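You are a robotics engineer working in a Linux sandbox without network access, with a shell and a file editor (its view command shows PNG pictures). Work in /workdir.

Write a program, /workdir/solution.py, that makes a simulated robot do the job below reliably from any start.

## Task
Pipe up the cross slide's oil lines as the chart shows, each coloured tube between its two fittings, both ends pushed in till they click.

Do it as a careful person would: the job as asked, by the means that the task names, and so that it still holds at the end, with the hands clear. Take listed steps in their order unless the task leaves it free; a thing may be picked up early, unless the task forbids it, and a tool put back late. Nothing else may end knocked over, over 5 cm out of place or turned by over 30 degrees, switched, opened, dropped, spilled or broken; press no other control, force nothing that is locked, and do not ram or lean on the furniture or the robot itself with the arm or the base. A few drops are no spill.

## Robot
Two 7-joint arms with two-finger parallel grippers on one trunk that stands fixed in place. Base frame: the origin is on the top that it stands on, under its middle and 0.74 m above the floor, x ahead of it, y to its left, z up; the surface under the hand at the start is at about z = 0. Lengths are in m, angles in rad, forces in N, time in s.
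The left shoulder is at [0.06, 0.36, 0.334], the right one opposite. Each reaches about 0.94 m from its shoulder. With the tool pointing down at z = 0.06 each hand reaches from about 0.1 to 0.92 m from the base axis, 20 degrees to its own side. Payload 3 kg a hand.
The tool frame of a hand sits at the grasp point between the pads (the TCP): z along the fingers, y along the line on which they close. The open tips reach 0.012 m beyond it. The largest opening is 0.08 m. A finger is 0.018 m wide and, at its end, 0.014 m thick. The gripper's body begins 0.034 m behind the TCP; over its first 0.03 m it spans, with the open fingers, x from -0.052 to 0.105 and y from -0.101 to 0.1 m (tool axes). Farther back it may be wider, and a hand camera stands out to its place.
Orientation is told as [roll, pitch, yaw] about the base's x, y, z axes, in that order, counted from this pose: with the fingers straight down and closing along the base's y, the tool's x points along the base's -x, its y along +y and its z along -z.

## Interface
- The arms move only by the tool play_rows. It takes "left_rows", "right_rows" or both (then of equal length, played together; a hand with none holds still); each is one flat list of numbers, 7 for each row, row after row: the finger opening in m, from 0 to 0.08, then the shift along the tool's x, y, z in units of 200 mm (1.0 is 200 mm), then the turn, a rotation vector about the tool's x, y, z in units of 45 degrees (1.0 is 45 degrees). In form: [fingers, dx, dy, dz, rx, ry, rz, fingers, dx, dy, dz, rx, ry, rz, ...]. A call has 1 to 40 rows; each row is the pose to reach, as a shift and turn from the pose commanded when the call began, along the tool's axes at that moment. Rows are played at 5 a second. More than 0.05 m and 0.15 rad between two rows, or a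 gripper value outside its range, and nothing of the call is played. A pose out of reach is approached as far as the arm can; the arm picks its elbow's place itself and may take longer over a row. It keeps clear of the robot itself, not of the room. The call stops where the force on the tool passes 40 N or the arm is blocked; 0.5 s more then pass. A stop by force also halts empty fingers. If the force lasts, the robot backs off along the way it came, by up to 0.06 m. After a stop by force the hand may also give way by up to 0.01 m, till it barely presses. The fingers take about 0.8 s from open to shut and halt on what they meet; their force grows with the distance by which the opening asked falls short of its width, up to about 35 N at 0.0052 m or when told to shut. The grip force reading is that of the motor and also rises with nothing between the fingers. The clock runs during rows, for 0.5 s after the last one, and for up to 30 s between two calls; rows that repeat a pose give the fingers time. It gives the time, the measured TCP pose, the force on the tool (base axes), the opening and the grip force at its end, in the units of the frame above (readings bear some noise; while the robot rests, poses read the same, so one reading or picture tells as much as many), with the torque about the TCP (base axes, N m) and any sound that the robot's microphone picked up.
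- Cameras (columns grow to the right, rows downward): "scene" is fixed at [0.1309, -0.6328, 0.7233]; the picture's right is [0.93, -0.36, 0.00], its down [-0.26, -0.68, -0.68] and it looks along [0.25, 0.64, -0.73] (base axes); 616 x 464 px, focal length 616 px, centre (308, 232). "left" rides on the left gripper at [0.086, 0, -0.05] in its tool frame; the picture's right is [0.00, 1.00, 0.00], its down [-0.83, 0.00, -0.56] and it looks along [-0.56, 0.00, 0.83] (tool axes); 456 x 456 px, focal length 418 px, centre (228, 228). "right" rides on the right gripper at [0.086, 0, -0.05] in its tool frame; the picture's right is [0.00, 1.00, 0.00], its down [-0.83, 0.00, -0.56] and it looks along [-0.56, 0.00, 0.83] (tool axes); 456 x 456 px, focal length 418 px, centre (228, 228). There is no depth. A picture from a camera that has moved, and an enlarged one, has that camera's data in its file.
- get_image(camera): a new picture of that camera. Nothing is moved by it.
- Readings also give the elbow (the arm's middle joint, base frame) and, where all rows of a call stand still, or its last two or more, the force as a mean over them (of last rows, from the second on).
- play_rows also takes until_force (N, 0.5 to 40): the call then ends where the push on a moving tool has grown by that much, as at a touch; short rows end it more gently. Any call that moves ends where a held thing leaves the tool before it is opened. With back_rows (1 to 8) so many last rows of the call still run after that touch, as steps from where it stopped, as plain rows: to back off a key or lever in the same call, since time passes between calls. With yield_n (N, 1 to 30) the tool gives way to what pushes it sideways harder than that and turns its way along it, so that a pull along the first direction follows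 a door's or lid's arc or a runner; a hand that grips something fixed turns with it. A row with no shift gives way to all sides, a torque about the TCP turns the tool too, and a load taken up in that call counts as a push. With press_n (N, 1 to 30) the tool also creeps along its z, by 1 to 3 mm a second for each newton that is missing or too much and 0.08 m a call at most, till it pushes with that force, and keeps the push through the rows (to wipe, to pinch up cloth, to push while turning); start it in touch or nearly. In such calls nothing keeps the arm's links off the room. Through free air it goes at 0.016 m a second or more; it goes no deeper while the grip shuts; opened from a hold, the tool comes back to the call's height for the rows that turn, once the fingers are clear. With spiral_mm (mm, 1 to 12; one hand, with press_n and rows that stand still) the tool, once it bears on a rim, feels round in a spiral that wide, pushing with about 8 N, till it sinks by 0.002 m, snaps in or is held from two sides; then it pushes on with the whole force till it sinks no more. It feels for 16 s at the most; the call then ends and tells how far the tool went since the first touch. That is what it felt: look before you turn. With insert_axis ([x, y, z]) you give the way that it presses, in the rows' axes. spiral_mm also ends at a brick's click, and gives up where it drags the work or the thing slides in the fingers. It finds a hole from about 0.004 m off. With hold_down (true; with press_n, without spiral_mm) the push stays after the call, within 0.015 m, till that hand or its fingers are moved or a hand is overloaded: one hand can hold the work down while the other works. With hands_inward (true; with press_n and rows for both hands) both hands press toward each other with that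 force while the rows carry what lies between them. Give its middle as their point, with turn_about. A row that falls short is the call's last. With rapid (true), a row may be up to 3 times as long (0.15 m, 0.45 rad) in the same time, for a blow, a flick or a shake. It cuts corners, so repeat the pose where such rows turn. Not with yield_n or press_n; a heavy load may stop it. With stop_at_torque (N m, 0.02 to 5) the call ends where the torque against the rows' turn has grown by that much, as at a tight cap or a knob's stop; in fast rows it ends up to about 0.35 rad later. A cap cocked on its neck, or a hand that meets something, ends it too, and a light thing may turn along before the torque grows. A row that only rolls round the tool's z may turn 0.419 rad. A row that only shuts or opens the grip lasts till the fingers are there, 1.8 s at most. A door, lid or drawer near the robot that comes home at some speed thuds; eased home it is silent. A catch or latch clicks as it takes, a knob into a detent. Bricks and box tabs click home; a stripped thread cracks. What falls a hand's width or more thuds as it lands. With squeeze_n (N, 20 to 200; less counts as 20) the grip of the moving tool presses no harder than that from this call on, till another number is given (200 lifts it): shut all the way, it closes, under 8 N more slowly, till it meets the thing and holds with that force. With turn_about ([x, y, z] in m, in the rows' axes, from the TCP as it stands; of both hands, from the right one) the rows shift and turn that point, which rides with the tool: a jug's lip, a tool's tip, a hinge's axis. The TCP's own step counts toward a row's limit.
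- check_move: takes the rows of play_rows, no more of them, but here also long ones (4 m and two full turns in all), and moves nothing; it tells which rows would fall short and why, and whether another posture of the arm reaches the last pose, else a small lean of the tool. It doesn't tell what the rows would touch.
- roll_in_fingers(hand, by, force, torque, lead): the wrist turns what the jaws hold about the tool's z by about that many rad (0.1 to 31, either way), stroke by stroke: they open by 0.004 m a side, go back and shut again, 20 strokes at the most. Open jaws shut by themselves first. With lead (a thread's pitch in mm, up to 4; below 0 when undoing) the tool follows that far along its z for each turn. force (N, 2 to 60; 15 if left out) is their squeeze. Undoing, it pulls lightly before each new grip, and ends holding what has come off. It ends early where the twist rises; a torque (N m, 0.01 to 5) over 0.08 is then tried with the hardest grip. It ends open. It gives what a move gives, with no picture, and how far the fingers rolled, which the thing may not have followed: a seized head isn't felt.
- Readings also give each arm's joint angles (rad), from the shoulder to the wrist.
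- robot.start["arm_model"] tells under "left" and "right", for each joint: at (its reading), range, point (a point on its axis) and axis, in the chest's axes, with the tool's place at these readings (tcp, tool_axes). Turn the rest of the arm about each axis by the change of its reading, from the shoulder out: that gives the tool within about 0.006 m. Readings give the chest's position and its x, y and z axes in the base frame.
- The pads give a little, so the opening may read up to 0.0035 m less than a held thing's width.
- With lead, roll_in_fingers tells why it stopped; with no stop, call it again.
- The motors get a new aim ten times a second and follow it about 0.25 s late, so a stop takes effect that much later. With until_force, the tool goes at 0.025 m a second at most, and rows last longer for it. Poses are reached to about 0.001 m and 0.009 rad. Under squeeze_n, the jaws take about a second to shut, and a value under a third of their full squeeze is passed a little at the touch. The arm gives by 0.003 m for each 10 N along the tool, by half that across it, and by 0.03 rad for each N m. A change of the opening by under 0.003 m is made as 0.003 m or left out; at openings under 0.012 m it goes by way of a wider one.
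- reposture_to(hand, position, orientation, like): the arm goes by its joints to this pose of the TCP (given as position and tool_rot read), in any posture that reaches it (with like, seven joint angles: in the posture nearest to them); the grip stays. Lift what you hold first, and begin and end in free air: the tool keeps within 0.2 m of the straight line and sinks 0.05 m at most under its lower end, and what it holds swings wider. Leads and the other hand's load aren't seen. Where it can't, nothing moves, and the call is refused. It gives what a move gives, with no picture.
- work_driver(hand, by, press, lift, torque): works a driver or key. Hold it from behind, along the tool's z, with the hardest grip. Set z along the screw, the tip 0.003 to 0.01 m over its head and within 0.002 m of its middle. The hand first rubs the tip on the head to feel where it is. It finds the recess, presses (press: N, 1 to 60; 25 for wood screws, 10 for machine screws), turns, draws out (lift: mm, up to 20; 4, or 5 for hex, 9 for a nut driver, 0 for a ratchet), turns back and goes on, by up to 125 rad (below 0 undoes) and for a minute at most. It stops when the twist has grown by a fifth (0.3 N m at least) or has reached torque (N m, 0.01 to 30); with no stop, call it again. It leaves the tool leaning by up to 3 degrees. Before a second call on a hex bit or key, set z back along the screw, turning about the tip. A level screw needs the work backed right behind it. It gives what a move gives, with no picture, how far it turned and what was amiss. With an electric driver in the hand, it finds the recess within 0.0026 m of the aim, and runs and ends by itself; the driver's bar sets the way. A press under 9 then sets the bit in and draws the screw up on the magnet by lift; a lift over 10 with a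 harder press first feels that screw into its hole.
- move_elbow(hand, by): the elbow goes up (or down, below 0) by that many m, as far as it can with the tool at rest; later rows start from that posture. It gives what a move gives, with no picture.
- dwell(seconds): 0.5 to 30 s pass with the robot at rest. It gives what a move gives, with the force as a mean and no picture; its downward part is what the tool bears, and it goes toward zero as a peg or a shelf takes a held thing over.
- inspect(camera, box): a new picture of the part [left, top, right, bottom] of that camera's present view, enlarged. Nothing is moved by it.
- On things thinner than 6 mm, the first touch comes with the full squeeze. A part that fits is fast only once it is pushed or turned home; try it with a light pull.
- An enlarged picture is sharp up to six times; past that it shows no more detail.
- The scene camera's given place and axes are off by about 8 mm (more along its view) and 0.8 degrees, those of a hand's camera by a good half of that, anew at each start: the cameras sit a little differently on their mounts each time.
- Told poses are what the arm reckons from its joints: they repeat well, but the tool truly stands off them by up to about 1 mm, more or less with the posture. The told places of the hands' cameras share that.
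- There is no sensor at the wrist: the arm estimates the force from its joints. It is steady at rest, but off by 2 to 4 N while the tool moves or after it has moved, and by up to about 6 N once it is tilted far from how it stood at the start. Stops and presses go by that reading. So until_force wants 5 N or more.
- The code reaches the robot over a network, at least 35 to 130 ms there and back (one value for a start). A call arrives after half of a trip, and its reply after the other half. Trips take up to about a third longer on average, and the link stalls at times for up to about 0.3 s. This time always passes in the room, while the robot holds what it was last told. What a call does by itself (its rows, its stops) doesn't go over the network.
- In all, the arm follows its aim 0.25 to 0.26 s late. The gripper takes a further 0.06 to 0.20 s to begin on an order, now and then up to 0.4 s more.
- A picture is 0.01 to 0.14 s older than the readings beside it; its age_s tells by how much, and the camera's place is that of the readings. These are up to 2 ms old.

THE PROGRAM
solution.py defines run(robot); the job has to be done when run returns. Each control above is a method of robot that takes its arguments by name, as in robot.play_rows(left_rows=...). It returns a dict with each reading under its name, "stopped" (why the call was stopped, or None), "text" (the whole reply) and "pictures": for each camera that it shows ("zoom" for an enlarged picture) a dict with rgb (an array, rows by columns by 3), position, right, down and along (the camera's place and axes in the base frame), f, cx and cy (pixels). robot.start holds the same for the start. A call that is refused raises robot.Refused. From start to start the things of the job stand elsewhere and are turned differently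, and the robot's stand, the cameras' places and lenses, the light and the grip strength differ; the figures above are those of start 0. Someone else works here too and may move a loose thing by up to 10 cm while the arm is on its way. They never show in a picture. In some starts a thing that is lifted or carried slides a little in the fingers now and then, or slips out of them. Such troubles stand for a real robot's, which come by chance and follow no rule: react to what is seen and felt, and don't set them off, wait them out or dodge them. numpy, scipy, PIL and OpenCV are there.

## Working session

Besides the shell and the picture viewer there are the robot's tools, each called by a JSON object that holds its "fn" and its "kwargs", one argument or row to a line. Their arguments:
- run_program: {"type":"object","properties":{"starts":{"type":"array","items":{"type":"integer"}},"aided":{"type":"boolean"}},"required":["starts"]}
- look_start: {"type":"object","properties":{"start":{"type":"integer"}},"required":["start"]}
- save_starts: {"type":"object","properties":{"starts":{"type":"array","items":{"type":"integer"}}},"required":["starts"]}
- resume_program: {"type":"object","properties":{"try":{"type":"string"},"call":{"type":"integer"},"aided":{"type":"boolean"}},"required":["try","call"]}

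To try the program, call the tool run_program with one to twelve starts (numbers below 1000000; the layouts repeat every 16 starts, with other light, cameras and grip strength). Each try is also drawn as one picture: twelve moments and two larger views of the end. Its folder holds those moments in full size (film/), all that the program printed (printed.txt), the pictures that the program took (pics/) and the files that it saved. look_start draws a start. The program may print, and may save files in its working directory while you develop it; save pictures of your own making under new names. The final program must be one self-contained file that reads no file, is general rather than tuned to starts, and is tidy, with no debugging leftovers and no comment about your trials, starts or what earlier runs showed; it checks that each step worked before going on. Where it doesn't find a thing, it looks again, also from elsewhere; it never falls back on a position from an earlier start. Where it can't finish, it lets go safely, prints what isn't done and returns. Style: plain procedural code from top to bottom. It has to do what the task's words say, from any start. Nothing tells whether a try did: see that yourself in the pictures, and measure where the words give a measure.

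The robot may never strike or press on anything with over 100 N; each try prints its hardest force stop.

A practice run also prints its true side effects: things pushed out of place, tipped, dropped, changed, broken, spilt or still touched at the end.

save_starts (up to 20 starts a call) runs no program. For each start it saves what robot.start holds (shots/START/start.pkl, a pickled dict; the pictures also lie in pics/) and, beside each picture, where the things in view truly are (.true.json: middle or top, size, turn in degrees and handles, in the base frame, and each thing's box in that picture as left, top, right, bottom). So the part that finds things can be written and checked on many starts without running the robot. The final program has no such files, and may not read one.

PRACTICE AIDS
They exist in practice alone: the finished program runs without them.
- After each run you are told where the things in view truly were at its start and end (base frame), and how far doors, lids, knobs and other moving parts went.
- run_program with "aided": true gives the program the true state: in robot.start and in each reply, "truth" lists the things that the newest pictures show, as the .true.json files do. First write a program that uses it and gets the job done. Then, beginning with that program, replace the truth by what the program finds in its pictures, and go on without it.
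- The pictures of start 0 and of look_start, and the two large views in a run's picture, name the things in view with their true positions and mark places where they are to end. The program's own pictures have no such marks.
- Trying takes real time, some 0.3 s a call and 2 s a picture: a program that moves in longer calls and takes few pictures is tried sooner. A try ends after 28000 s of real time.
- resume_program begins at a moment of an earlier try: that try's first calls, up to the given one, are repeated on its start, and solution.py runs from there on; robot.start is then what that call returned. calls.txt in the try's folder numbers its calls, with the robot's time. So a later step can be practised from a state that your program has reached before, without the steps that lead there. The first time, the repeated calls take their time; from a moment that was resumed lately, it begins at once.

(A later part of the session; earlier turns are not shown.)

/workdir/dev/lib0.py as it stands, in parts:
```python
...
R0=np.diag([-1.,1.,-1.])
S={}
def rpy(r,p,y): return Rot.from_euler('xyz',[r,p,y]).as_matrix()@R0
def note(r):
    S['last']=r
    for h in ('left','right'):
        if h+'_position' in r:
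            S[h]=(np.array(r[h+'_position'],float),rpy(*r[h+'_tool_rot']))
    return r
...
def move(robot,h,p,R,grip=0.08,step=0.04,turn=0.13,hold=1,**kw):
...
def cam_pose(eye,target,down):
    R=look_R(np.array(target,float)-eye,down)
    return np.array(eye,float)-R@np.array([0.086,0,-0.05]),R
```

View /workdir/runs/003_start5/film.png

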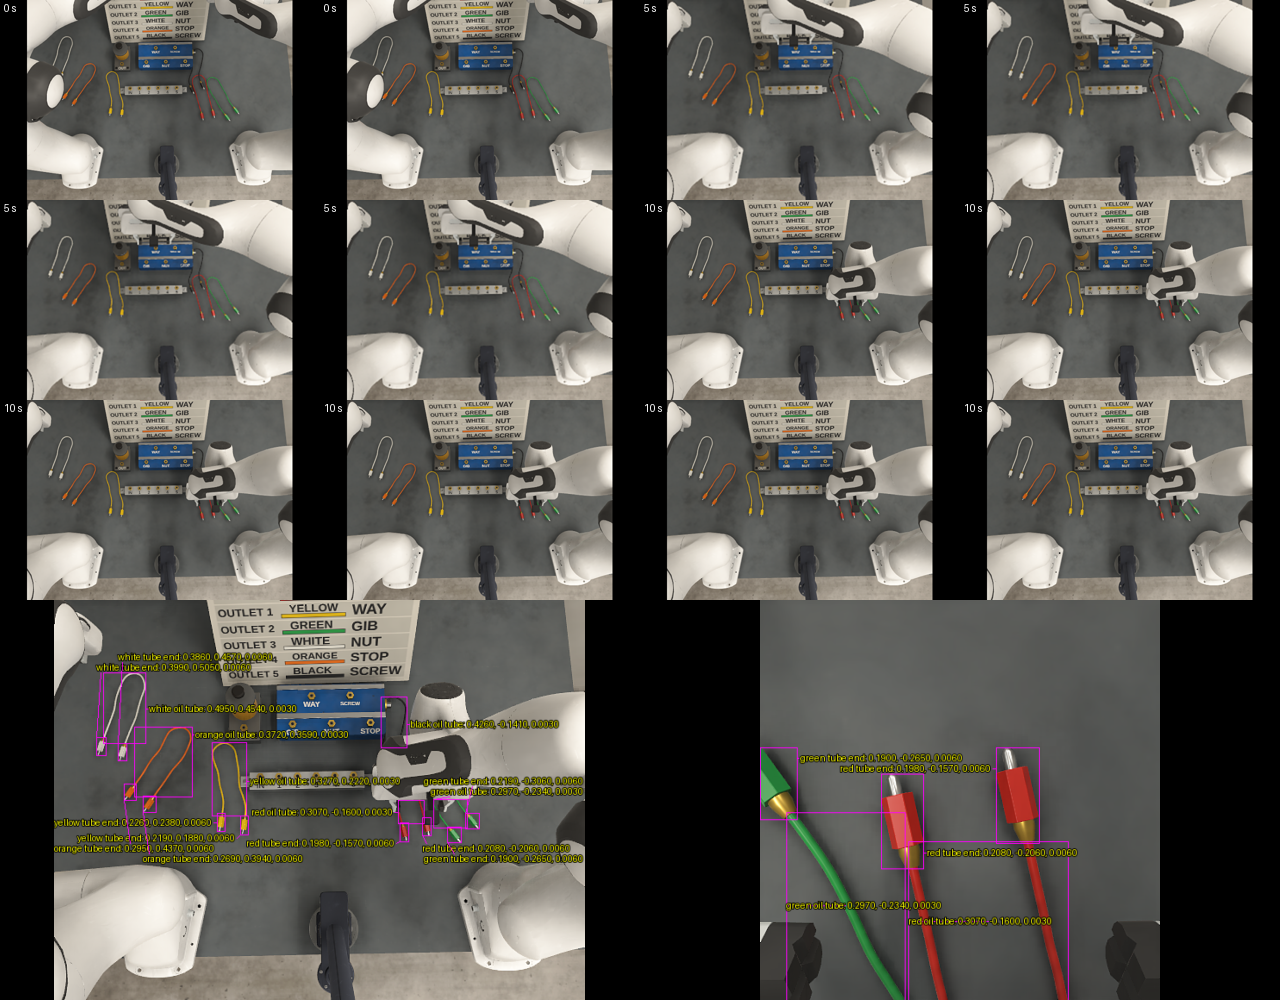

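```bash
cd /workdir; cat > dev/mont.py <<'EOF'
import sys
from PIL import Image, ImageDraw
def mont(files,out,cols=3,rot=False,scale=1.0):
    ims=[Image.open(f).convert('RGB') for f in files]
    if rot: ims=[i.rotate(180) if 'scene' not in f and 'film' not in f else i for i,f in zip(ims,files)]
    if scale!=1: ims=[i.resize((int(i.width*scale),int(i.height*scale)),Image.LANCZOS) for i in ims]
    w=max(i.width for i in ims);h=max(i.height for i in ims)
    cols=min(cols,len(ims))
    W=Image.new('RGB',(w*cols,h*((len(ims)+cols-1)//cols)))
    for k,(i,f) in enumerate(zip(ims,files)):
        ImageDraw.Draw(i).text((3,3),f.split('/')[-1],fill=(255,255,0))
        W.paste(i,(w*(k%cols),h*(k//cols)))
    W.save(out)
if __name__=='__main__':
    import argparse
    a=argparse.ArgumentParser();a.add_argument('files',nargs='+');a.add_argument('-o',default='/workdir/dev/m.png');a.add_argument('-c',type=int,default=3);a.add_argument('-r',action='store_true');a.add_argument('-s',type=float,default=1)
    a=a.parse_args();mont(a.files,a.o,a.c,a.r,a.s)
EOF
python3 dev/mont.py -r -c 2 -s 1.5 runs/003_start5/pics/{004_right,006_right,007_zoom,010_zoom}.png
```

```text
(no output)
```

View /workdir/dev/m.png

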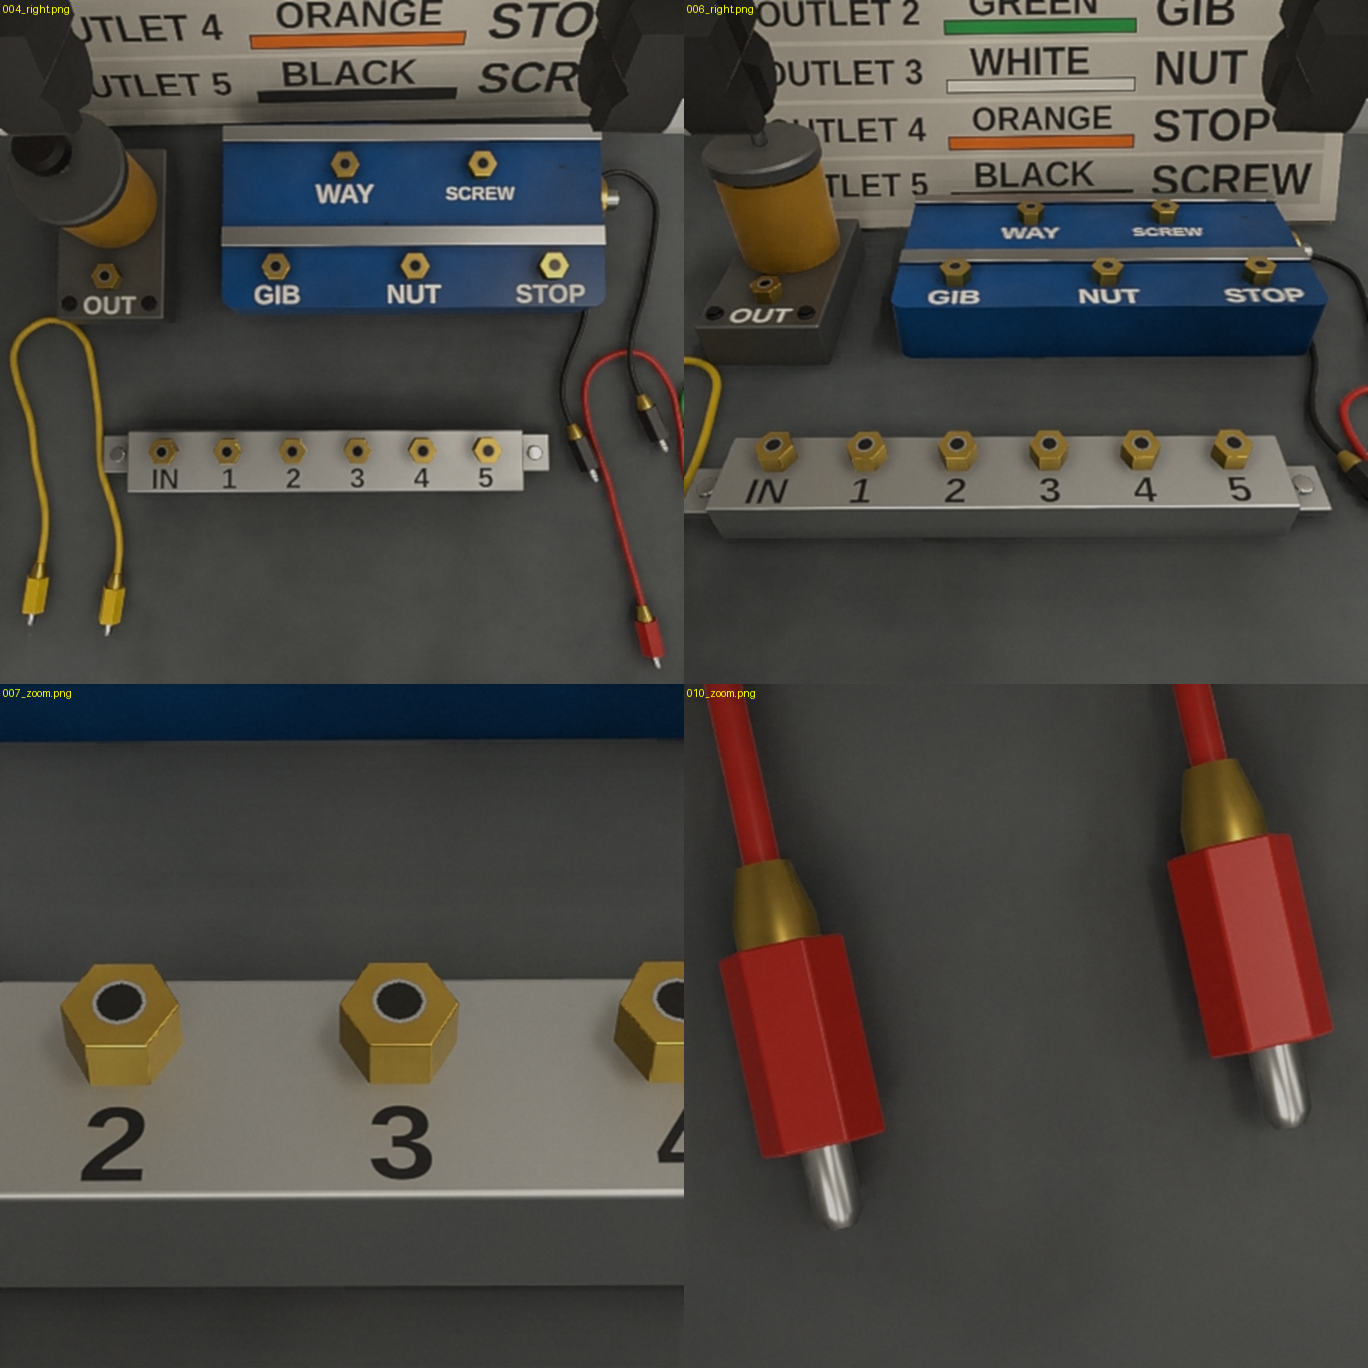

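```bash
cd /workdir; cat dev/lib0.py > solution.py; cat >> solution.py <<'EOF'
def run(robot):
    note(robot.start)
    # left hand posed in free air, seen from the side by the right camera
    move(robot,'left',[0.36,0.25,0.25],R0)
    move(robot,'right',[0.40,-0.25,0.32],R0)
    p,R=cam_pose([0.33,-0.14,0.33],[0.33,0.25,0.31],[0,0,1])
    r=move(robot,'right',p,R)
    robot.get_image(camera='right')
    robot.inspect(camera='right',box=[108,108,348,348])
    move(robot,'left',[0.33,0.25,0.27],rpy(0,0,np.pi/2),grip=0.012)
    robot.get_image(camera='right')
    robot.inspect(camera='right',box=[108,108,348,348])
    robot.inspect(camera='right',box=[178,130,278,230])
    move(robot,'left',[0.33,0.25,0.31],rpy(0,0,0),grip=0.012)
    robot.inspect(camera='right',box=[178,178,278,278])
    robot.get_image(camera='left')
    robot.get_image(camera='scene')
    move(robot,'right',[0.40,-0.25,0.32],R0)
    move(robot,'left',[0.40,0.45,0.35],R0)
    for eye,tg in (([0.36,0.04,0.36],[0.39,0.04,0]),([0.25,-0.15,0.28],[0.39,0.04,0.03]),([0.25,0.18,0.28],[0.39,0.06,0.03]),([0.12,0.04,0.2],[0.39,0.04,0.03])):
        p,R=cam_pose(eye,tg,[1,0,0])
        r=move(robot,'right',p,R)
        robot.get_image(camera='right')
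EOF
```

```text
(no output)
```

{"fn": "run_program", "kwargs": {
  "starts": [5]
}}

```text
start 5: the program ran to its end; ended at 30 s after 23 calls; force stops 0; side effects: none; picture: runs/004_start5/film.png
truly, at the start (base frame, m): red oil tube middle [0.307, -0.16, 0.003]; red tube end middle [0.198, -0.157, 0.006], turned -78.0 degrees; red tube end middle [0.208, -0.206, 0.006], turned -78.0 degrees; yellow oil tube middle [0.327, 0.222, 0.003]; yellow tube end middle [0.226, 0.238, 0.006], turned -98.0 degrees; yellow tube end middle [0.219, 0.188, 0.006], turned -98.0 degrees; green oil tube middle [0.297, -0.234, 0.003]; green tube end middle [0.19, -0.265, 0.006], turned -55.0 degrees; green tube end middle [0.219, -0.306, 0.006], turned -55.0 degrees; white oil tube middle [0.495, 0.454, 0.003]; white tube end middle [0.386, 0.457, 0.006], turned -105.0 degrees; orange oil tube middle [0.372, 0.359, 0.003]; orange tube end middle [0.295, 0.437, 0.006], turned -122.0 degrees; orange tube end middle [0.269, 0.394, 0.006], turned -122.0 degrees; black oil tube middle [0.426, -0.141, 0.003]; black tube end middle [0.314, -0.119, 0.006], turned -68.0 degrees
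truly, at the end (base frame, m): red oil tube middle [0.307, -0.16, 0.003]; red tube end middle [0.198, -0.157, 0.006], turned -78.0 degrees; red tube end middle [0.208, -0.206, 0.006], turned -78.0 degrees; yellow oil tube middle [0.327, 0.222, 0.003]; yellow tube end middle [0.226, 0.238, 0.006], turned -98.0 degrees; yellow tube end middle [0.219, 0.188, 0.006], turned -98.0 degrees; green oil tube middle [0.297, -0.234, 0.003]; green tube end middle [0.19, -0.265, 0.006], turned -55.0 degrees; green tube end middle [0.219, -0.306, 0.006], turned -55.0 degrees; white oil tube middle [0.495, 0.454, 0.003]; white tube end middle [0.399, 0.505, 0.006], turned -105.0 degrees; white tube end middle [0.386, 0.457, 0.006], turned -105.0 degrees; orange oil tube middle [0.372, 0.359, 0.003]; orange tube end middle [0.295, 0.437, 0.006], turned -122.0 degrees; orange tube end middle [0.269, 0.394, 0.006], turned -122.0 degrees; black oil tube middle [0.426, -0.141, 0.003]
left at [0.3595 0.2501 0.2491] err [-0.0005  0.0001 -0.0009] rot err 0.002 F [1.2, -0.4, 0.9] w 0.08 q [0.234, -0.625, 0.131, 2.887, 0.099, 0.876, 0.276]
right at [ 0.4    -0.2503  0.3195] err [ 0.     -0.0003 -0.0005] rot err 0.002 F [-0.2, -1.8, 0.7] w 0.08 q [0.19, -0.59, 0.117, 2.669, 0.073, 1.059, 0.251]
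right at [ 0.3307 -0.0483  0.3685] err [ 0.0007 -0.0001  0.0003] rot err 0.005 F [1.7, -1.0, 0.2] w 0.08 q [1.325, -0.819, -0.583, 2.862, 0.595, 0.379, -1.309]
left at [0.3301 0.2504 0.2701] err [0.0001 0.0004 0.0001] rot err 0.002 F [0.0, 0.0, -0.3] w 0.0125 q [-0.038, -0.846, 0.454, 2.911, 0.386, 1.058, 1.646]
left at [0.3299 0.2499 0.3106] err [-0.0001 -0.0001  0.0006] rot err 0.006 F [0.1, 0.5, 0.0] w 0.0125 q [0.29, -0.841, 0.094, 2.85, 0.08, 1.129, 0.323]
right at [ 0.3999 -0.2496  0.3194] err [-0.0001  0.0004 -0.0006] rot err 0.01 F [1.8, -0.9, 0.6] w 0.08 q [0.176, -0.588, 0.126, 2.667, 0.091, 1.063, 0.234]
left at [0.4008 0.4495 0.35  ] err [ 0.0008 -0.0005  0.    ] rot err 0.009 F [0.7, 0.0, 1.0] w 0.0799 q [0.038, -0.651, -0.264, 2.613, -0.173, 1.173, -0.11]
right at [0.4113 0.0397 0.2724] err [ 0.0011 -0.0003 -0.0017] rot err 0.009 F [1.0, -1.3, 0.5] w 0.08 q [0.375, 0.257, 0.384, 1.895, 0.257, 1.4, 0.681]
right at [ 0.3261 -0.111   0.2287] err [ 0.0004 -0.      0.0001] rot err 0.006 F [1.3, -0.2, 0.3] w 0.08 q [0.346, -0.424, 0.204, 2.845, 1.068, 0.866, -0.319]
right at [0.33   0.1537 0.2245] err [ 0.0013  0.     -0.0007] rot err 0.003 F [0.2, -2.1, 0.6] w 0.08 q [0.613, 0.574, 0.614, 1.607, -0.34, 1.545, 1.351]
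right at [0.2179 0.0395 0.1881] err [-0.0009 -0.0005 -0.0004] rot err 0.005 F [0.0, -2.2, 0.2] w 0.08 q [0.548, -0.164, 0.73, 2.674, -0.576, 0.539, 1.77]
```

```bash
cd /workdir; ls runs/004_start5/pics/*.png; python3 dev/mont.py -r -c 3 $(ls runs/004_start5/pics/*.png | grep -v 000_ | grep -v scene)
```

```text
runs/004_start5/pics/000_left.png
runs/004_start5/pics/000_right.png
runs/004_start5/pics/000_scene.png
runs/004_start5/pics/005_right.png
runs/004_start5/pics/006_zoom.png
runs/004_start5/pics/008_right.png
runs/004_start5/pics/009_zoom.png
runs/004_start5/pics/010_zoom.png
runs/004_start5/pics/013_zoom.png
runs/004_start5/pics/014_left.png
runs/004_start5/pics/015_scene.png
runs/004_start5/pics/020_right.png
runs/004_start5/pics/022_right.png
runs/004_start5/pics/025_right.png
runs/004_start5/pics/027_right.png
```

View /workdir/dev/m.png

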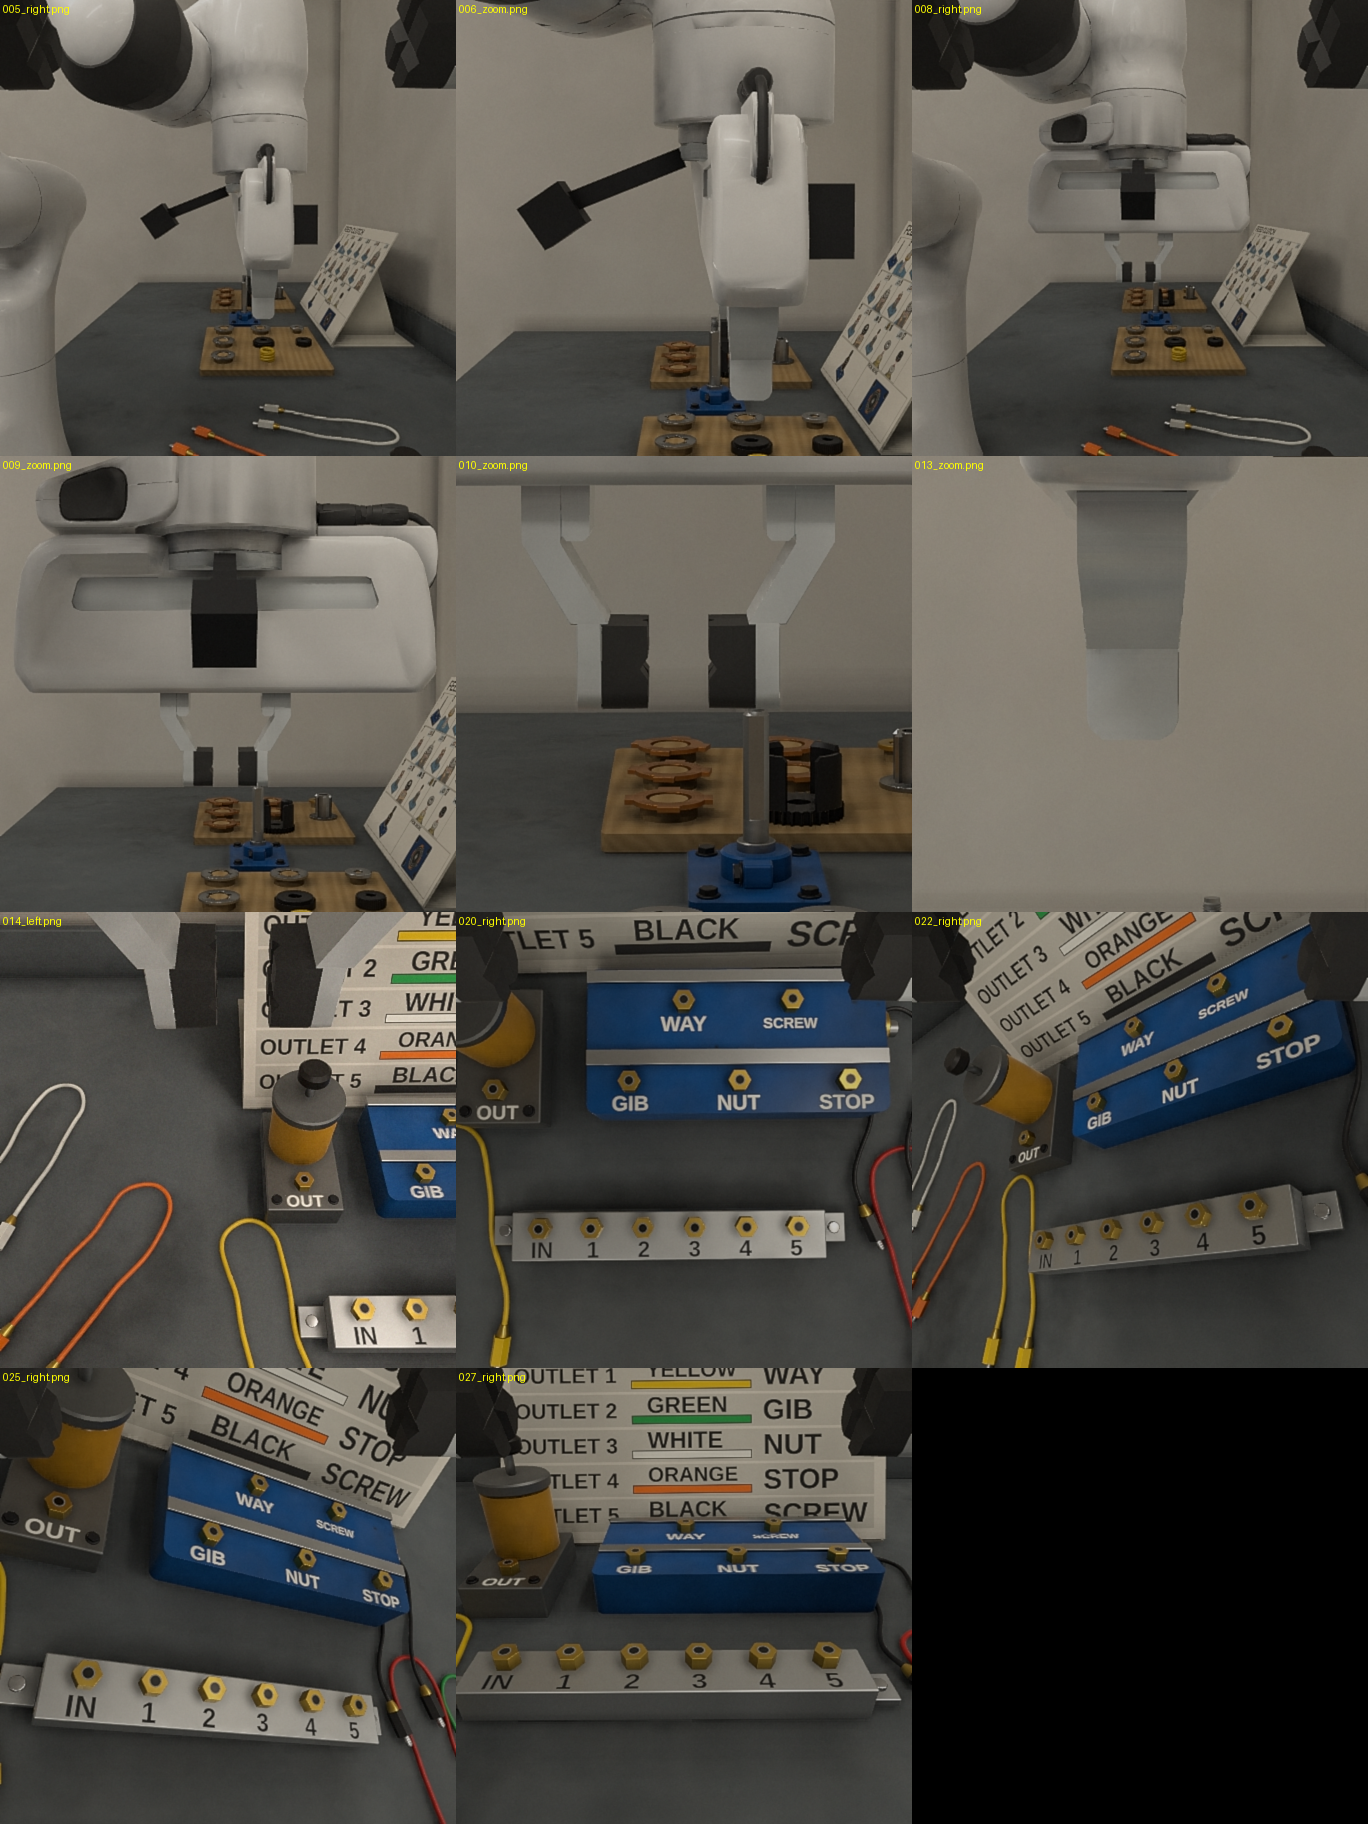

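```bash
cd /workdir; cat > dev/geo.py <<'EOF'
import json,numpy as np,cv2
from PIL import Image
def load(f):
    d=json.load(open(f.replace('.png','.json')))
    for k in ('position','right','down','along'): d[k]=np.array(d[k])
    d['rgb']=np.array(Image.open(f).convert('RGB'))
    return d
def ray(c,u,v):
    d=c['along']+c['right']*(u-c['cx'])/c['f']+c['down']*(v-c['cy'])/c['f']
    return d/np.linalg.norm(d)
def proj(c,P):
    d=np.asarray(P)-c['position']; z=d@c['along']
    return np.stack([c['cx']+c['f']*(d@c['right'])/z,c['cy']+c['f']*(d@c['down'])/z],-1)
def tri(obs):
    A=np.zeros((3,3));b=np.zeros(3)
    for c,(u,v) in obs:
        d=ray(c,u,v);M=np.eye(3)-np.outer(d,d);A+=M;b+=M@c['position']
    return np.linalg.solve(A,b)
EOF
cat > dev/t1.py <<'EOF'
from geo import *
P='/workdir/runs/004_start5/pics/'
c=load(P+'006_zoom.png')
tcp=np.array([0.3595,0.2501,0.2491])
def tool(u,v,y):
    d=ray(c,456-(u-456),456-v); t=(y-c['position'][1])/d[1]; p=c['position']+t*d-tcp
    return np.round([-p[0]*1000,-p[2]*1000],1)
for n,(u,v),y in [('cam lower',(548,249),.2375),('cam left',(517,210),.2375),('cam top',(561,181),.2375),('cam right',(590,222),.2375),('rod base',(684,158),.245),
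  ('block bl',(809,258),.23),('block br',(855,258),.23),('block tr',(855,184),.23),('body bl',(722,304),.16),('body br',(800,304),.16),('body l',(708,200),.16),('body r',(808,200),.16),
  ('finger tip l',(730,400),.2),('finger tip r',(772,400),.2),('link7 l',(655,120),.25),('link7 r',(835,120),.25)]:
    print(n,tool(u,v,y))
# fittings
views={'020_right':(456,912),'022_right':(912,912),'025_right':(0,1368),'027_right':(456,1368)}
pts={'OUT':[(494,1089),(1026,1137),(59,1502),(508,1564)],'GIB':[(629,1080),(1093,1100),(212,1531),(636,1554)],'NUT':[(740,1079),(1173,1068),(307,1557),(737,1553)],'STOP':[(850,1078),(1280,1024),(386,1578),(837,1552)],
'WAY':[(684,999),(1132,1025),(259,1483),(686,1523)],'SCREW':[(793,998),(1217,981),(339,1510),(774,1522)],'IN':[(538,1228),(1043,1239),(88,1673),(503,1651)],'1':[(590,1228),(1075,1234),(154,1681),(569,1651)],
'2':[(642,1227),(1111,1228),(214,1688),(634,1650)],'3':[(694,1227),(1153,1221),(266,1694),(699,1650)],'4':[(746,1226),(1200,1213),(314,1700),(763,1650)],'5':[(798,1226),(1254,1205),(356,1705),(827,1649)]}
cams=[load(P+k+'.png') for k in views]
for n,l in pts.items():
    obs=[(cc,(455.5-(u-o[0]),455.5-(v-o[1]))) for cc,(u,v),o in zip(cams,l,views.values())]
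    X=tri(obs);print(n,np.round(X*1000,1),[np.round(proj(cc,X)-uv,1).tolist() for cc,uv in obs])
EOF
cd dev; python3 t1.py
```

```text
cam lower [ 94.7 -51.1]
cam left [109.3 -69.6]
cam top [ 88.3 -83.5]
cam right [ 74.6 -64. ]
rod base [ 29.9 -94.9]
block bl [-28.9 -47.9]
block br [-50.4 -48. ]
block tr [-49.9 -82.6]
body bl [ 15.2 -36.7]
body br [-14.5 -36.8]
body l [ 20.8 -76.3]
body r [-17.1 -76.5]
finger tip l [ 9.5 11.4]
finger tip r [-8.8 11.4]
link7 l [  44.1 -113.5]
link7 r [ -43.9 -113.8]
OUT [427.7 185.1  38.1] [[0.1, 0.8], [0.8, -0.3], [-0.3, -0.3], [-0.5, -0.6]]
GIB [431.9  79.5  46.5] [[0.3, 0.4], [-1.6, -0.9], [-0.5, -0.1], [1.1, 1.4]]
NUT [432.   -5.   46.8] [[0.0, 0.3], [-1.3, -1.0], [-0.1, -0.1], [0.7, 1.2]]
STOP [432.5 -89.3  47.1] [[-0.8, 0.7], [-0.5, -1.9], [1.0, -0.0], [-0.3, 1.4]]
WAY [494.6  37.   47. ] [[-0.0, -0.0], [-0.6, -0.4], [-0.7, 0.5], [0.7, 0.1]]
SCREW [495.1 -47.5  47.3] [[-0.6, 0.3], [-0.5, -1.3], [-0.5, 0.7], [0.6, -0.0]]
IN [319.8 150.5  32.5] [[-0.2, 0.2], [2.1, -0.2], [0.1, 1.0], [-2.2, -2.3]]
1 [319.8 110.3  31.9] [[-0.6, 0.8], [2.1, -0.2], [-0.7, 0.8], [-0.8, -2.6]]
2 [320.1  69.9  32.1] [[-1.0, 0.5], [2.3, 0.0], [-0.5, 1.1], [-0.6, -2.8]]
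3 [320.2  29.6  31.5] [[-1.3, 1.2], [2.6, -0.3], [-1.1, 0.8], [-0.1, -3.2]]
4 [320.2 -10.7  31.5] [[-1.2, 0.7], [2.4, -0.5], [-0.6, 1.2], [-0.4, -2.7]]
5 [319.9 -50.3  32.1] [[-0.6, 0.6], [2.2, 0.1], [-1.5, 0.8], [-0.1, -3.1]]
```

```bash
cd /workdir; cat dev/lib0.py > solution.py; cat >> solution.py <<'EOF'
def run(robot):
    note(robot.start)
    move(robot,'left',[0.40,0.45,0.35],R0)
    for h,sg in (('right',-1),('left',1)):
        for eye,tg,dn in (([0.36,0.04,0.40],[0.39,0.04,0],[1,0,0]),([0.36,0.04+sg*0.15,0.30],[0.39,0.04,0.03],[0.3,-sg,0]),([0.36,0.04-sg*0.05,0.30],[0.39,0.04,0.03],[0.5,sg,0]),([0.20,0.04,0.26],[0.39,0.04,0.03],[1,0,0]),([0.36,0.04,0.26],[0.38,0.04,0.03],[1,0,0])):
            p,R=cam_pose(eye,tg,dn)
            r=move(robot,h,p,R,hold=3)
            r2=robot.get_image(camera=h)
            print('POSE',h,r[h+'_position'],r[h+'_tool_rot'])
        move(robot,h,[0.40,sg*0.40,0.35],R0)
EOF
```

```text
(no output)
```

{"fn": "run_program", "kwargs": {
  "starts": [5],
  "aided": true
}}

```text
start 5: the program ran to its end; ended at 43 s after 23 calls; force stops 0; side effects: none; picture: runs/005_start5/film.png
truly, at the start (base frame, m): red oil tube middle [0.307, -0.16, 0.003]; red tube end middle [0.198, -0.157, 0.006], turned -78.0 degrees; red tube end middle [0.208, -0.206, 0.006], turned -78.0 degrees; yellow oil tube middle [0.327, 0.222, 0.003]; yellow tube end middle [0.226, 0.238, 0.006], turned -98.0 degrees; yellow tube end middle [0.219, 0.188, 0.006], turned -98.0 degrees; green oil tube middle [0.297, -0.234, 0.003]; green tube end middle [0.19, -0.265, 0.006], turned -55.0 degrees; green tube end middle [0.219, -0.306, 0.006], turned -55.0 degrees; white oil tube middle [0.495, 0.454, 0.003]; white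 tube end middle [0.386, 0.457, 0.006], turned -105.0 degrees; orange oil tube middle [0.372, 0.359, 0.003]; orange tube end middle [0.295, 0.437, 0.006], turned -122.0 degrees; orange tube end middle [0.269, 0.394, 0.006], turned -122.0 degrees; black oil tube middle [0.426, -0.141, 0.003]; black tube end middle [0.314, -0.119, 0.006], turned -68.0 degrees
truly, at the end (base frame, m): red oil tube middle [0.307, -0.16, 0.003]; red tube end middle [0.198, -0.157, 0.006], turned -78.0 degrees; red tube end middle [0.208, -0.206, 0.006], turned -78.0 degrees; yellow oil tube middle [0.327, 0.222, 0.003]; yellow tube end middle [0.226, 0.238, 0.006], turned -98.0 degrees; yellow tube end middle [0.219, 0.188, 0.006], turned -98.0 degrees; green oil tube middle [0.297, -0.234, 0.003]; green tube end middle [0.19, -0.265, 0.006], turned -55.0 degrees; green tube end middle [0.219, -0.306, 0.006], turned -55.0 degrees; white oil tube middle [0.495, 0.454, 0.003]; white tube end middle [0.399, 0.505, 0.006], turned -105.0 degrees; white tube end middle [0.386, 0.457, 0.006], turned -105.0 degrees; orange oil tube middle [0.372, 0.359, 0.003]; orange tube end middle [0.295, 0.437, 0.006], turned -122.0 degrees; orange tube end middle [0.269, 0.394, 0.006], turned -122.0 degrees; black oil tube middle [0.426, -0.141, 0.003]
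2] w 0.08 q [-0.082, -0.644, -0.159, 2.623, -0.103, 1.155, -0.169]
right at [0.4094 0.0392 0.3141] err [-0.0001 -0.0008  0.0004] rot err 0.004 F [0.1, -1.4, 0.2] w 0.08 q [0.401, 0.209, 0.351, 1.841, 0.281, 1.499, 0.684]
POSE right [0.4094, 0.0392, 0.3141] [-0.002, 0.523, -0.004]
right at [ 0.3807 -0.0309  0.2429] err [ 0.0002  0.0002 -0.    ] rot err 0.005 F [0.4, -0.6, 1.0] w 0.08 q [0.403, -0.098, 0.391, 2.402, 0.058, 0.93, -0.534]
POSE right [0.3807, -0.0309, 0.2429] [0.056, 0.084, 1.288]
right at [0.3884 0.0363 0.2209] err [ 0.      0.0001 -0.0004] rot err 0.005 F [0.6, -2.5, 0.4] w 0.08 q [0.41, 0.021, 0.407, 2.4, 0.6, 0.654, 1.45]
POSE right [0.3884, 0.0363, 0.2209] [0.019, 0.391, -1.101]
right at [0.2902 0.0401 0.2181] err [-0.      0.0001 -0.    ] rot err 0.008 F [1.4, -1.5, -0.1] w 0.08 q [0.525, -0.115, 0.546, 2.522, -0.04, 0.681, 1.101]
POSE right [0.2902, 0.0401, 0.2181] [-0.007, -0.093, -0.002]
right at [0.4107 0.0401 0.1739] err [ 0.0002  0.0001 -0.0004] rot err 0.006 F [-0.3, -0.3, -0.9] w 0.08 q [0.37, 0.398, 0.4, 1.976, 0.209, 1.183, 0.648]
POSE right [0.4107, 0.0401, 0.1739] [-0.002, 0.512, 0.005]
right at [ 0.398  -0.4003  0.3491] err [-0.002  -0.0003 -0.0009] rot err 0.008 F [1.2, -1.1, 0.5] w 0.08 q [-0.044, -0.672, -0.07, 2.648, -0.04, 1.168, -0.084]
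left at [0.4091 0.0402 0.314 ] err [-0.0004  0.0002  0.0003] rot err 0.006 F [0.2, 0.8, 0.1] w 0.08 q [0.281, 0.052, 0.344, 2.028, 0.279, 1.497, 0.543]
POSE left [0.4091, 0.0402, 0.314] [-0.002, 0.518, -0.003]
left at [0.3802 0.1115 0.2429] err [-0.0003  0.0004 -0.    ] rot err 0.008 F [0.7, -0.4, 0.0] w 0.08 q [0.349, -0.258, 0.312, 2.571, 0.094, 0.927, -0.698]
POSE left [0.3802, 0.1115, 0.2429] [-0.061, 0.085, -1.286]
left at [0.3889 0.0442 0.2213] err [0.0005 0.0004 0.    ] rot err 0.005 F [0.6, 1.2, 0.4] w 0.08 q [0.262, -0.133, 0.422, 2.548, 0.667, 0.728, 1.281]
POSE left [0.3889, 0.0442, 0.2213] [-0.016, 0.382, 1.103]
left at [0.2898 0.0399 0.2178] err [-0.0004 -0.0001 -0.0003] rot err 0.008 F [0.6, 0.2, 1.0] w 0.08 q [0.414, -0.36, 0.595, 2.744, 0.201, 0.653, 0.833]
POSE left [0.2898, 0.0399, 0.2178] [-0.005, -0.096, 0.005]
left at [0.4101 0.04   0.1735] err [-0.0004  0.     -0.0008] rot err 0.008 F [-0.4, 0.8, 0.2] w 0.08 q [0.258, 0.262, 0.387, 2.161, 0.22, 1.168, 0.525]
POSE left [0.4101, 0.04, 0.1735] [0.007, 0.517, 0.002]
left at [0.4006 0.3995 0.3498] err [ 0.0006 -0.0005 -0.0002] rot err 0.008 F [0.2, 0.3, 0.8] w 0.08 q [-0.073, -0.668, -0.04, 2.648, -0.023, 1.159, -0.099]
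```

```bash
cd /workdir; R=$(ls -d runs/* | tail -1); echo $R; python3 dev/mont.py -r -c 4 -s 0.75 $(ls $R/pics/*.png | grep -v 000_ | grep -v scene)
```

```text
runs/005_start5
```

View /workdir/dev/m.png

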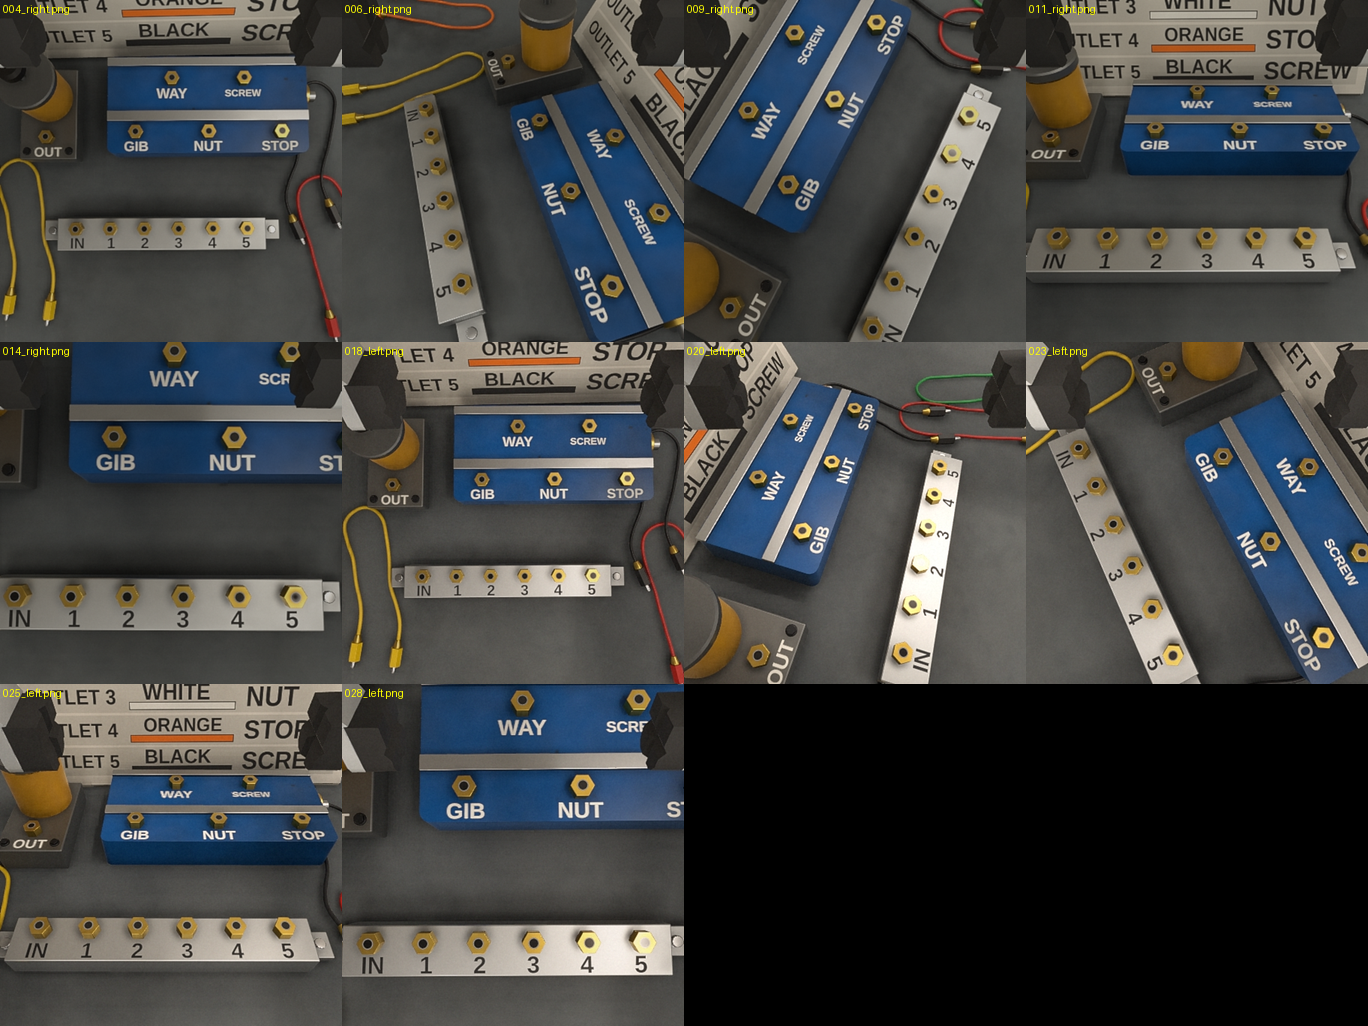

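```bash
cd /workdir; cat > dev/t2.py <<'EOF'
from geo import *
import glob,sys
from scipy import ndimage as ndi
from scipy.optimize import least_squares
from scipy.spatial.transform import Rotation as Rot
F0={'OUT':[427.7,185.1,38.1],'GIB':[431.9,79.5,46.5],'NUT':[432,-5,46.8],'STOP':[432.5,-89.3,47.1],'WAY':[494.6,37,47],'SCREW':[495.1,-47.5,47.3],'IN':[319.8,150.5,32.5],'1':[319.8,110.3,32],'2':[320,70,32],'3':[320,30,32],'4':[320,-10,32],'5':[320,-50,32]}
names=list(F0);X0=np.array([F0[n] for n in names])/1000
def bores(rgb):
    f=cv2.GaussianBlur(rgb.astype(np.float32),(0,0),0.6)
    yel=(np.minimum(f[...,0],f[...,1])-f[...,2])
    rel=yel/(f[...,0]+10)
    m=(rel>0.25)&(yel>18)&(f[...,1]>0.55*f[...,0])
    holes=ndi.binary_fill_holes(m)&~m
    lab,n=ndi.label(holes);out=[]
    for i,sl in enumerate(ndi.find_objects(lab)):
        a=(lab[sl]==i+1);A=a.sum()
        if A<10 or A>900: continue
        y,x=np.nonzero(a)
        out.append((x.mean()+sl[1].start+.5,y.mean()+sl[0].start+.5,A))
    return np.array(out).reshape(-1,3)
files=sorted(f for f in glob.glob(sys.argv[1]+'/pics/*.png') if '000_' not in f and 'scene' not in f)
obs=[];cams=[]
for f in files:
    c=load(f);c['h']=0 if 'left' in f else 1;cams.append(c)
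    b=bores(c['rgb']);uv=proj(c,X0)
    for j in range(12):
        d=np.hypot(*(b[:,:2]-uv[j]).T);k=d.argmin()
        if d[k]<16: obs.append((len(cams)-1,j,b[k,0],b[k,1]))
print(len(obs))
def fix(c,m):
    C=np.c_[c['right'],c['down'],c['along']]
    C2=C@Rot.from_rotvec(m[3:]).as_matrix()
    return dict(c,position=c['position']+C@m[:3],right=C2[:,0],down=C2[:,1],along=C2[:,2])
def res(x):
    cs=[fix(c,x[6*c['h']:6*c['h']+6]) for c in cams];X=x[12:].reshape(-1,3)
    return np.concatenate([proj(cs[i],X[j])-[u,v] for i,j,u,v in obs]+[x[:12]/np.tile([.005]*3+[.01]*3,2)*0.5])
r=least_squares(res,np.r_[np.zeros(12),X0.ravel()],loss='soft_l1',x_scale=0.001)
print(np.round(r.x[:12].reshape(2,6)*1000,2));X=r.x[12:].reshape(-1,3)
for n,p in zip(names,X):print(n,np.round(p*1000,2))
e=r.fun[:-12].reshape(-1,2);o=np.array(obs)
for i in range(len(cams)): print(i,(o[:,0]==i).sum(),np.round(e[o[:,0]==i].mean(0),2),np.round(e[o[:,0]==i].std(0),2))
EOF
cd dev; python3 t2.py ../runs/005_start5
```

```text
110
[[ 4.39  2.69 -4.61 -2.86 -4.94 13.34]
 [ 0.95  0.3  -0.45  1.64 -3.85 11.72]]
OUT [429.83 185.54  39.6 ]
GIB [432.19  79.13  48.16]
NUT [431.25  -5.09  48.13]
STOP [430.15 -89.24  48.11]
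WAY [494.96  36.43  48.13]
SCREW [494.03 -47.75  48.42]
IN [320.78 151.38  33.91]
1 [320.31 111.35  33.89]
2 [319.72  71.07  34.56]
3 [319.24  31.12  34.57]
4 [318.95  -8.96  33.99]
5 [318.37 -49.04  34.14]
0 12 [0.21 0.61] [0.21 0.3 ]
1 12 [-1.67 -0.24] [0.21 0.13]
2 12 [ 1.07 -0.73] [0.35 0.19]
3 10 [ 0.2  -0.22] [0.32 0.3 ]
4 9 [-0.25  0.86] [0.18 0.2 ]
5 12 [-0.06 -0.73] [0.08 0.2 ]
6 10 [-1.11  1.91] [0.23 0.45]
7 12 [2.32 0.22] [0.35 0.15]
8 12 [-0.16 -0.09] [0.25 0.28]
9 9 [-0.21 -0.46] [0.18 0.22]
```

```bash
cd /workdir; cat >> dev/lib0.py <<'EOF'
Z=np.array([0,0,1.])
def tilt_R(a,t):
    """tool x toward horizontal a, tool z tilted by t toward a"""
    a=np.array([np.cos(a),np.sin(a),0]);z=-np.cos(t)*Z+np.sin(t)*a;x=np.cos(t)*a+np.sin(t)*Z
    return np.c_[x,np.cross(z,x),z]
def grip(robot,h,w,n=5,**kw):
    r=note(robot.play_rows(**{h+'_rows':[w,0,0,0,0,0,0]*n},**kw))
    print('grip',r[h+'_gripper_width'],r[h+'_gripper_force'],r[h+'_ft_force'])
    return r
def aim(robot,h,eye,tg,dn):
    p,R=cam_pose(eye,tg,dn); return move(robot,h,p,R)
def zoom(robot,cam,P,half):
    p,R=S[cam]; d=R.T@(np.array(P)-p)-[0.086,0,-0.05]
    z=d@[-0.5634,0,0.8262];u=228+418*d[1]/z;v=228+418*(d@[-0.8262,0,-0.5634])/z
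    u=np.clip(u,half,456-half);v=np.clip(v,half,456-half)
    return robot.inspect(camera=cam,box=[int(u-half),int(v-half),int(u+half),int(v+half)])
FIT5={'OUT':[429.83,185.54,39.6],'GIB':[432.19,79.13,48.16],'NUT':[431.25,-5.09,48.13],'STOP':[430.15,-89.24,48.11],'WAY':[494.96,36.43,48.13],'SCREW':[494.03,-47.75,48.42],'IN':[320.78,151.38,34],'1':[320.31,111.35,34],'2':[319.72,71.07,34],'3':[319.24,31.12,34],'4':[318.95,-8.96,34],'5':[318.37,-49.04,34]}
FIT5={k:np.array(v)/1000 for k,v in FIT5.items()}
EOF
cat dev/lib0.py > solution.py; cat >> solution.py <<'EOF'
def run(robot):
    note(robot.start)
    h='left'
    aim(robot,'right',[0.25,-0.15,0.2],[0.25,0.19,0.03],[0,0,1])
    a=np.radians(172);t=np.radians(48)
    av=np.array([np.cos(a),np.sin(a),0])
    c=np.array([0.219,0.188,0.006])-0.001*av
    R=tilt_R(a,t); p=c-0.005*av; p[2]=0.0145
    move(robot,h,p+[0,0,0.15],R,grip=0.03)
    move(robot,h,p+[0,0,0.02],R,grip=0.03)
    robot.get_image(camera=h)
    r=move(robot,h,p,R,grip=0.03,step=0.004,until_force=8)
    robot.get_image(camera=h)
    zoom(robot,'right',p,60)
    grip(robot,h,0)
    robot.get_image(camera=h)
    zoom(robot,'right',p,40)
    pt,Rt=S[h]
    tip=Rt.T@(c+0.021*av-pt); tip[1]=0; ax=Rt.T@av
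    print('tip',tip,'ax',ax)
    move(robot,h,p+[0,0,0.10],R,grip=0)
    robot.get_image(camera=h)
    robot.get_image(camera='right')
    R2=tilt_R(np.pi,t-np.pi/2)
    F=FIT5['1']
    move(robot,h,F+[-0.03,0,0.08]-R2@tip,R2,grip=0)
    robot.get_image(camera='right')
    move(robot,h,F+[0,0,0.005]-R2@tip,R2,grip=0,step=0.02)
    robot.get_image(camera=h)
    robot.get_image(camera='right')
    zoom(robot,'right',F,40)
    for i in range(8):
        r=move(robot,h,F+[0,0,-0.002*(i+1)]-R2@tip,R2,grip=0,step=0.002,hold=2)
        print(r['text'].split('\n')[-3:],r['stopped'],[k for k in r if 'sound' in k])
        if r[h+'_ft_force'][2]>25: break
    robot.get_image(camera=h)
    zoom(robot,'right',F,40)
    grip(robot,h,0.03)
    move(robot,h,S[h][0]-R2[:,2]*0.1,R2,grip=0.03)
    robot.get_image(camera=h)
    robot.get_image(camera='right')
EOF
```

```text
(no output)
```

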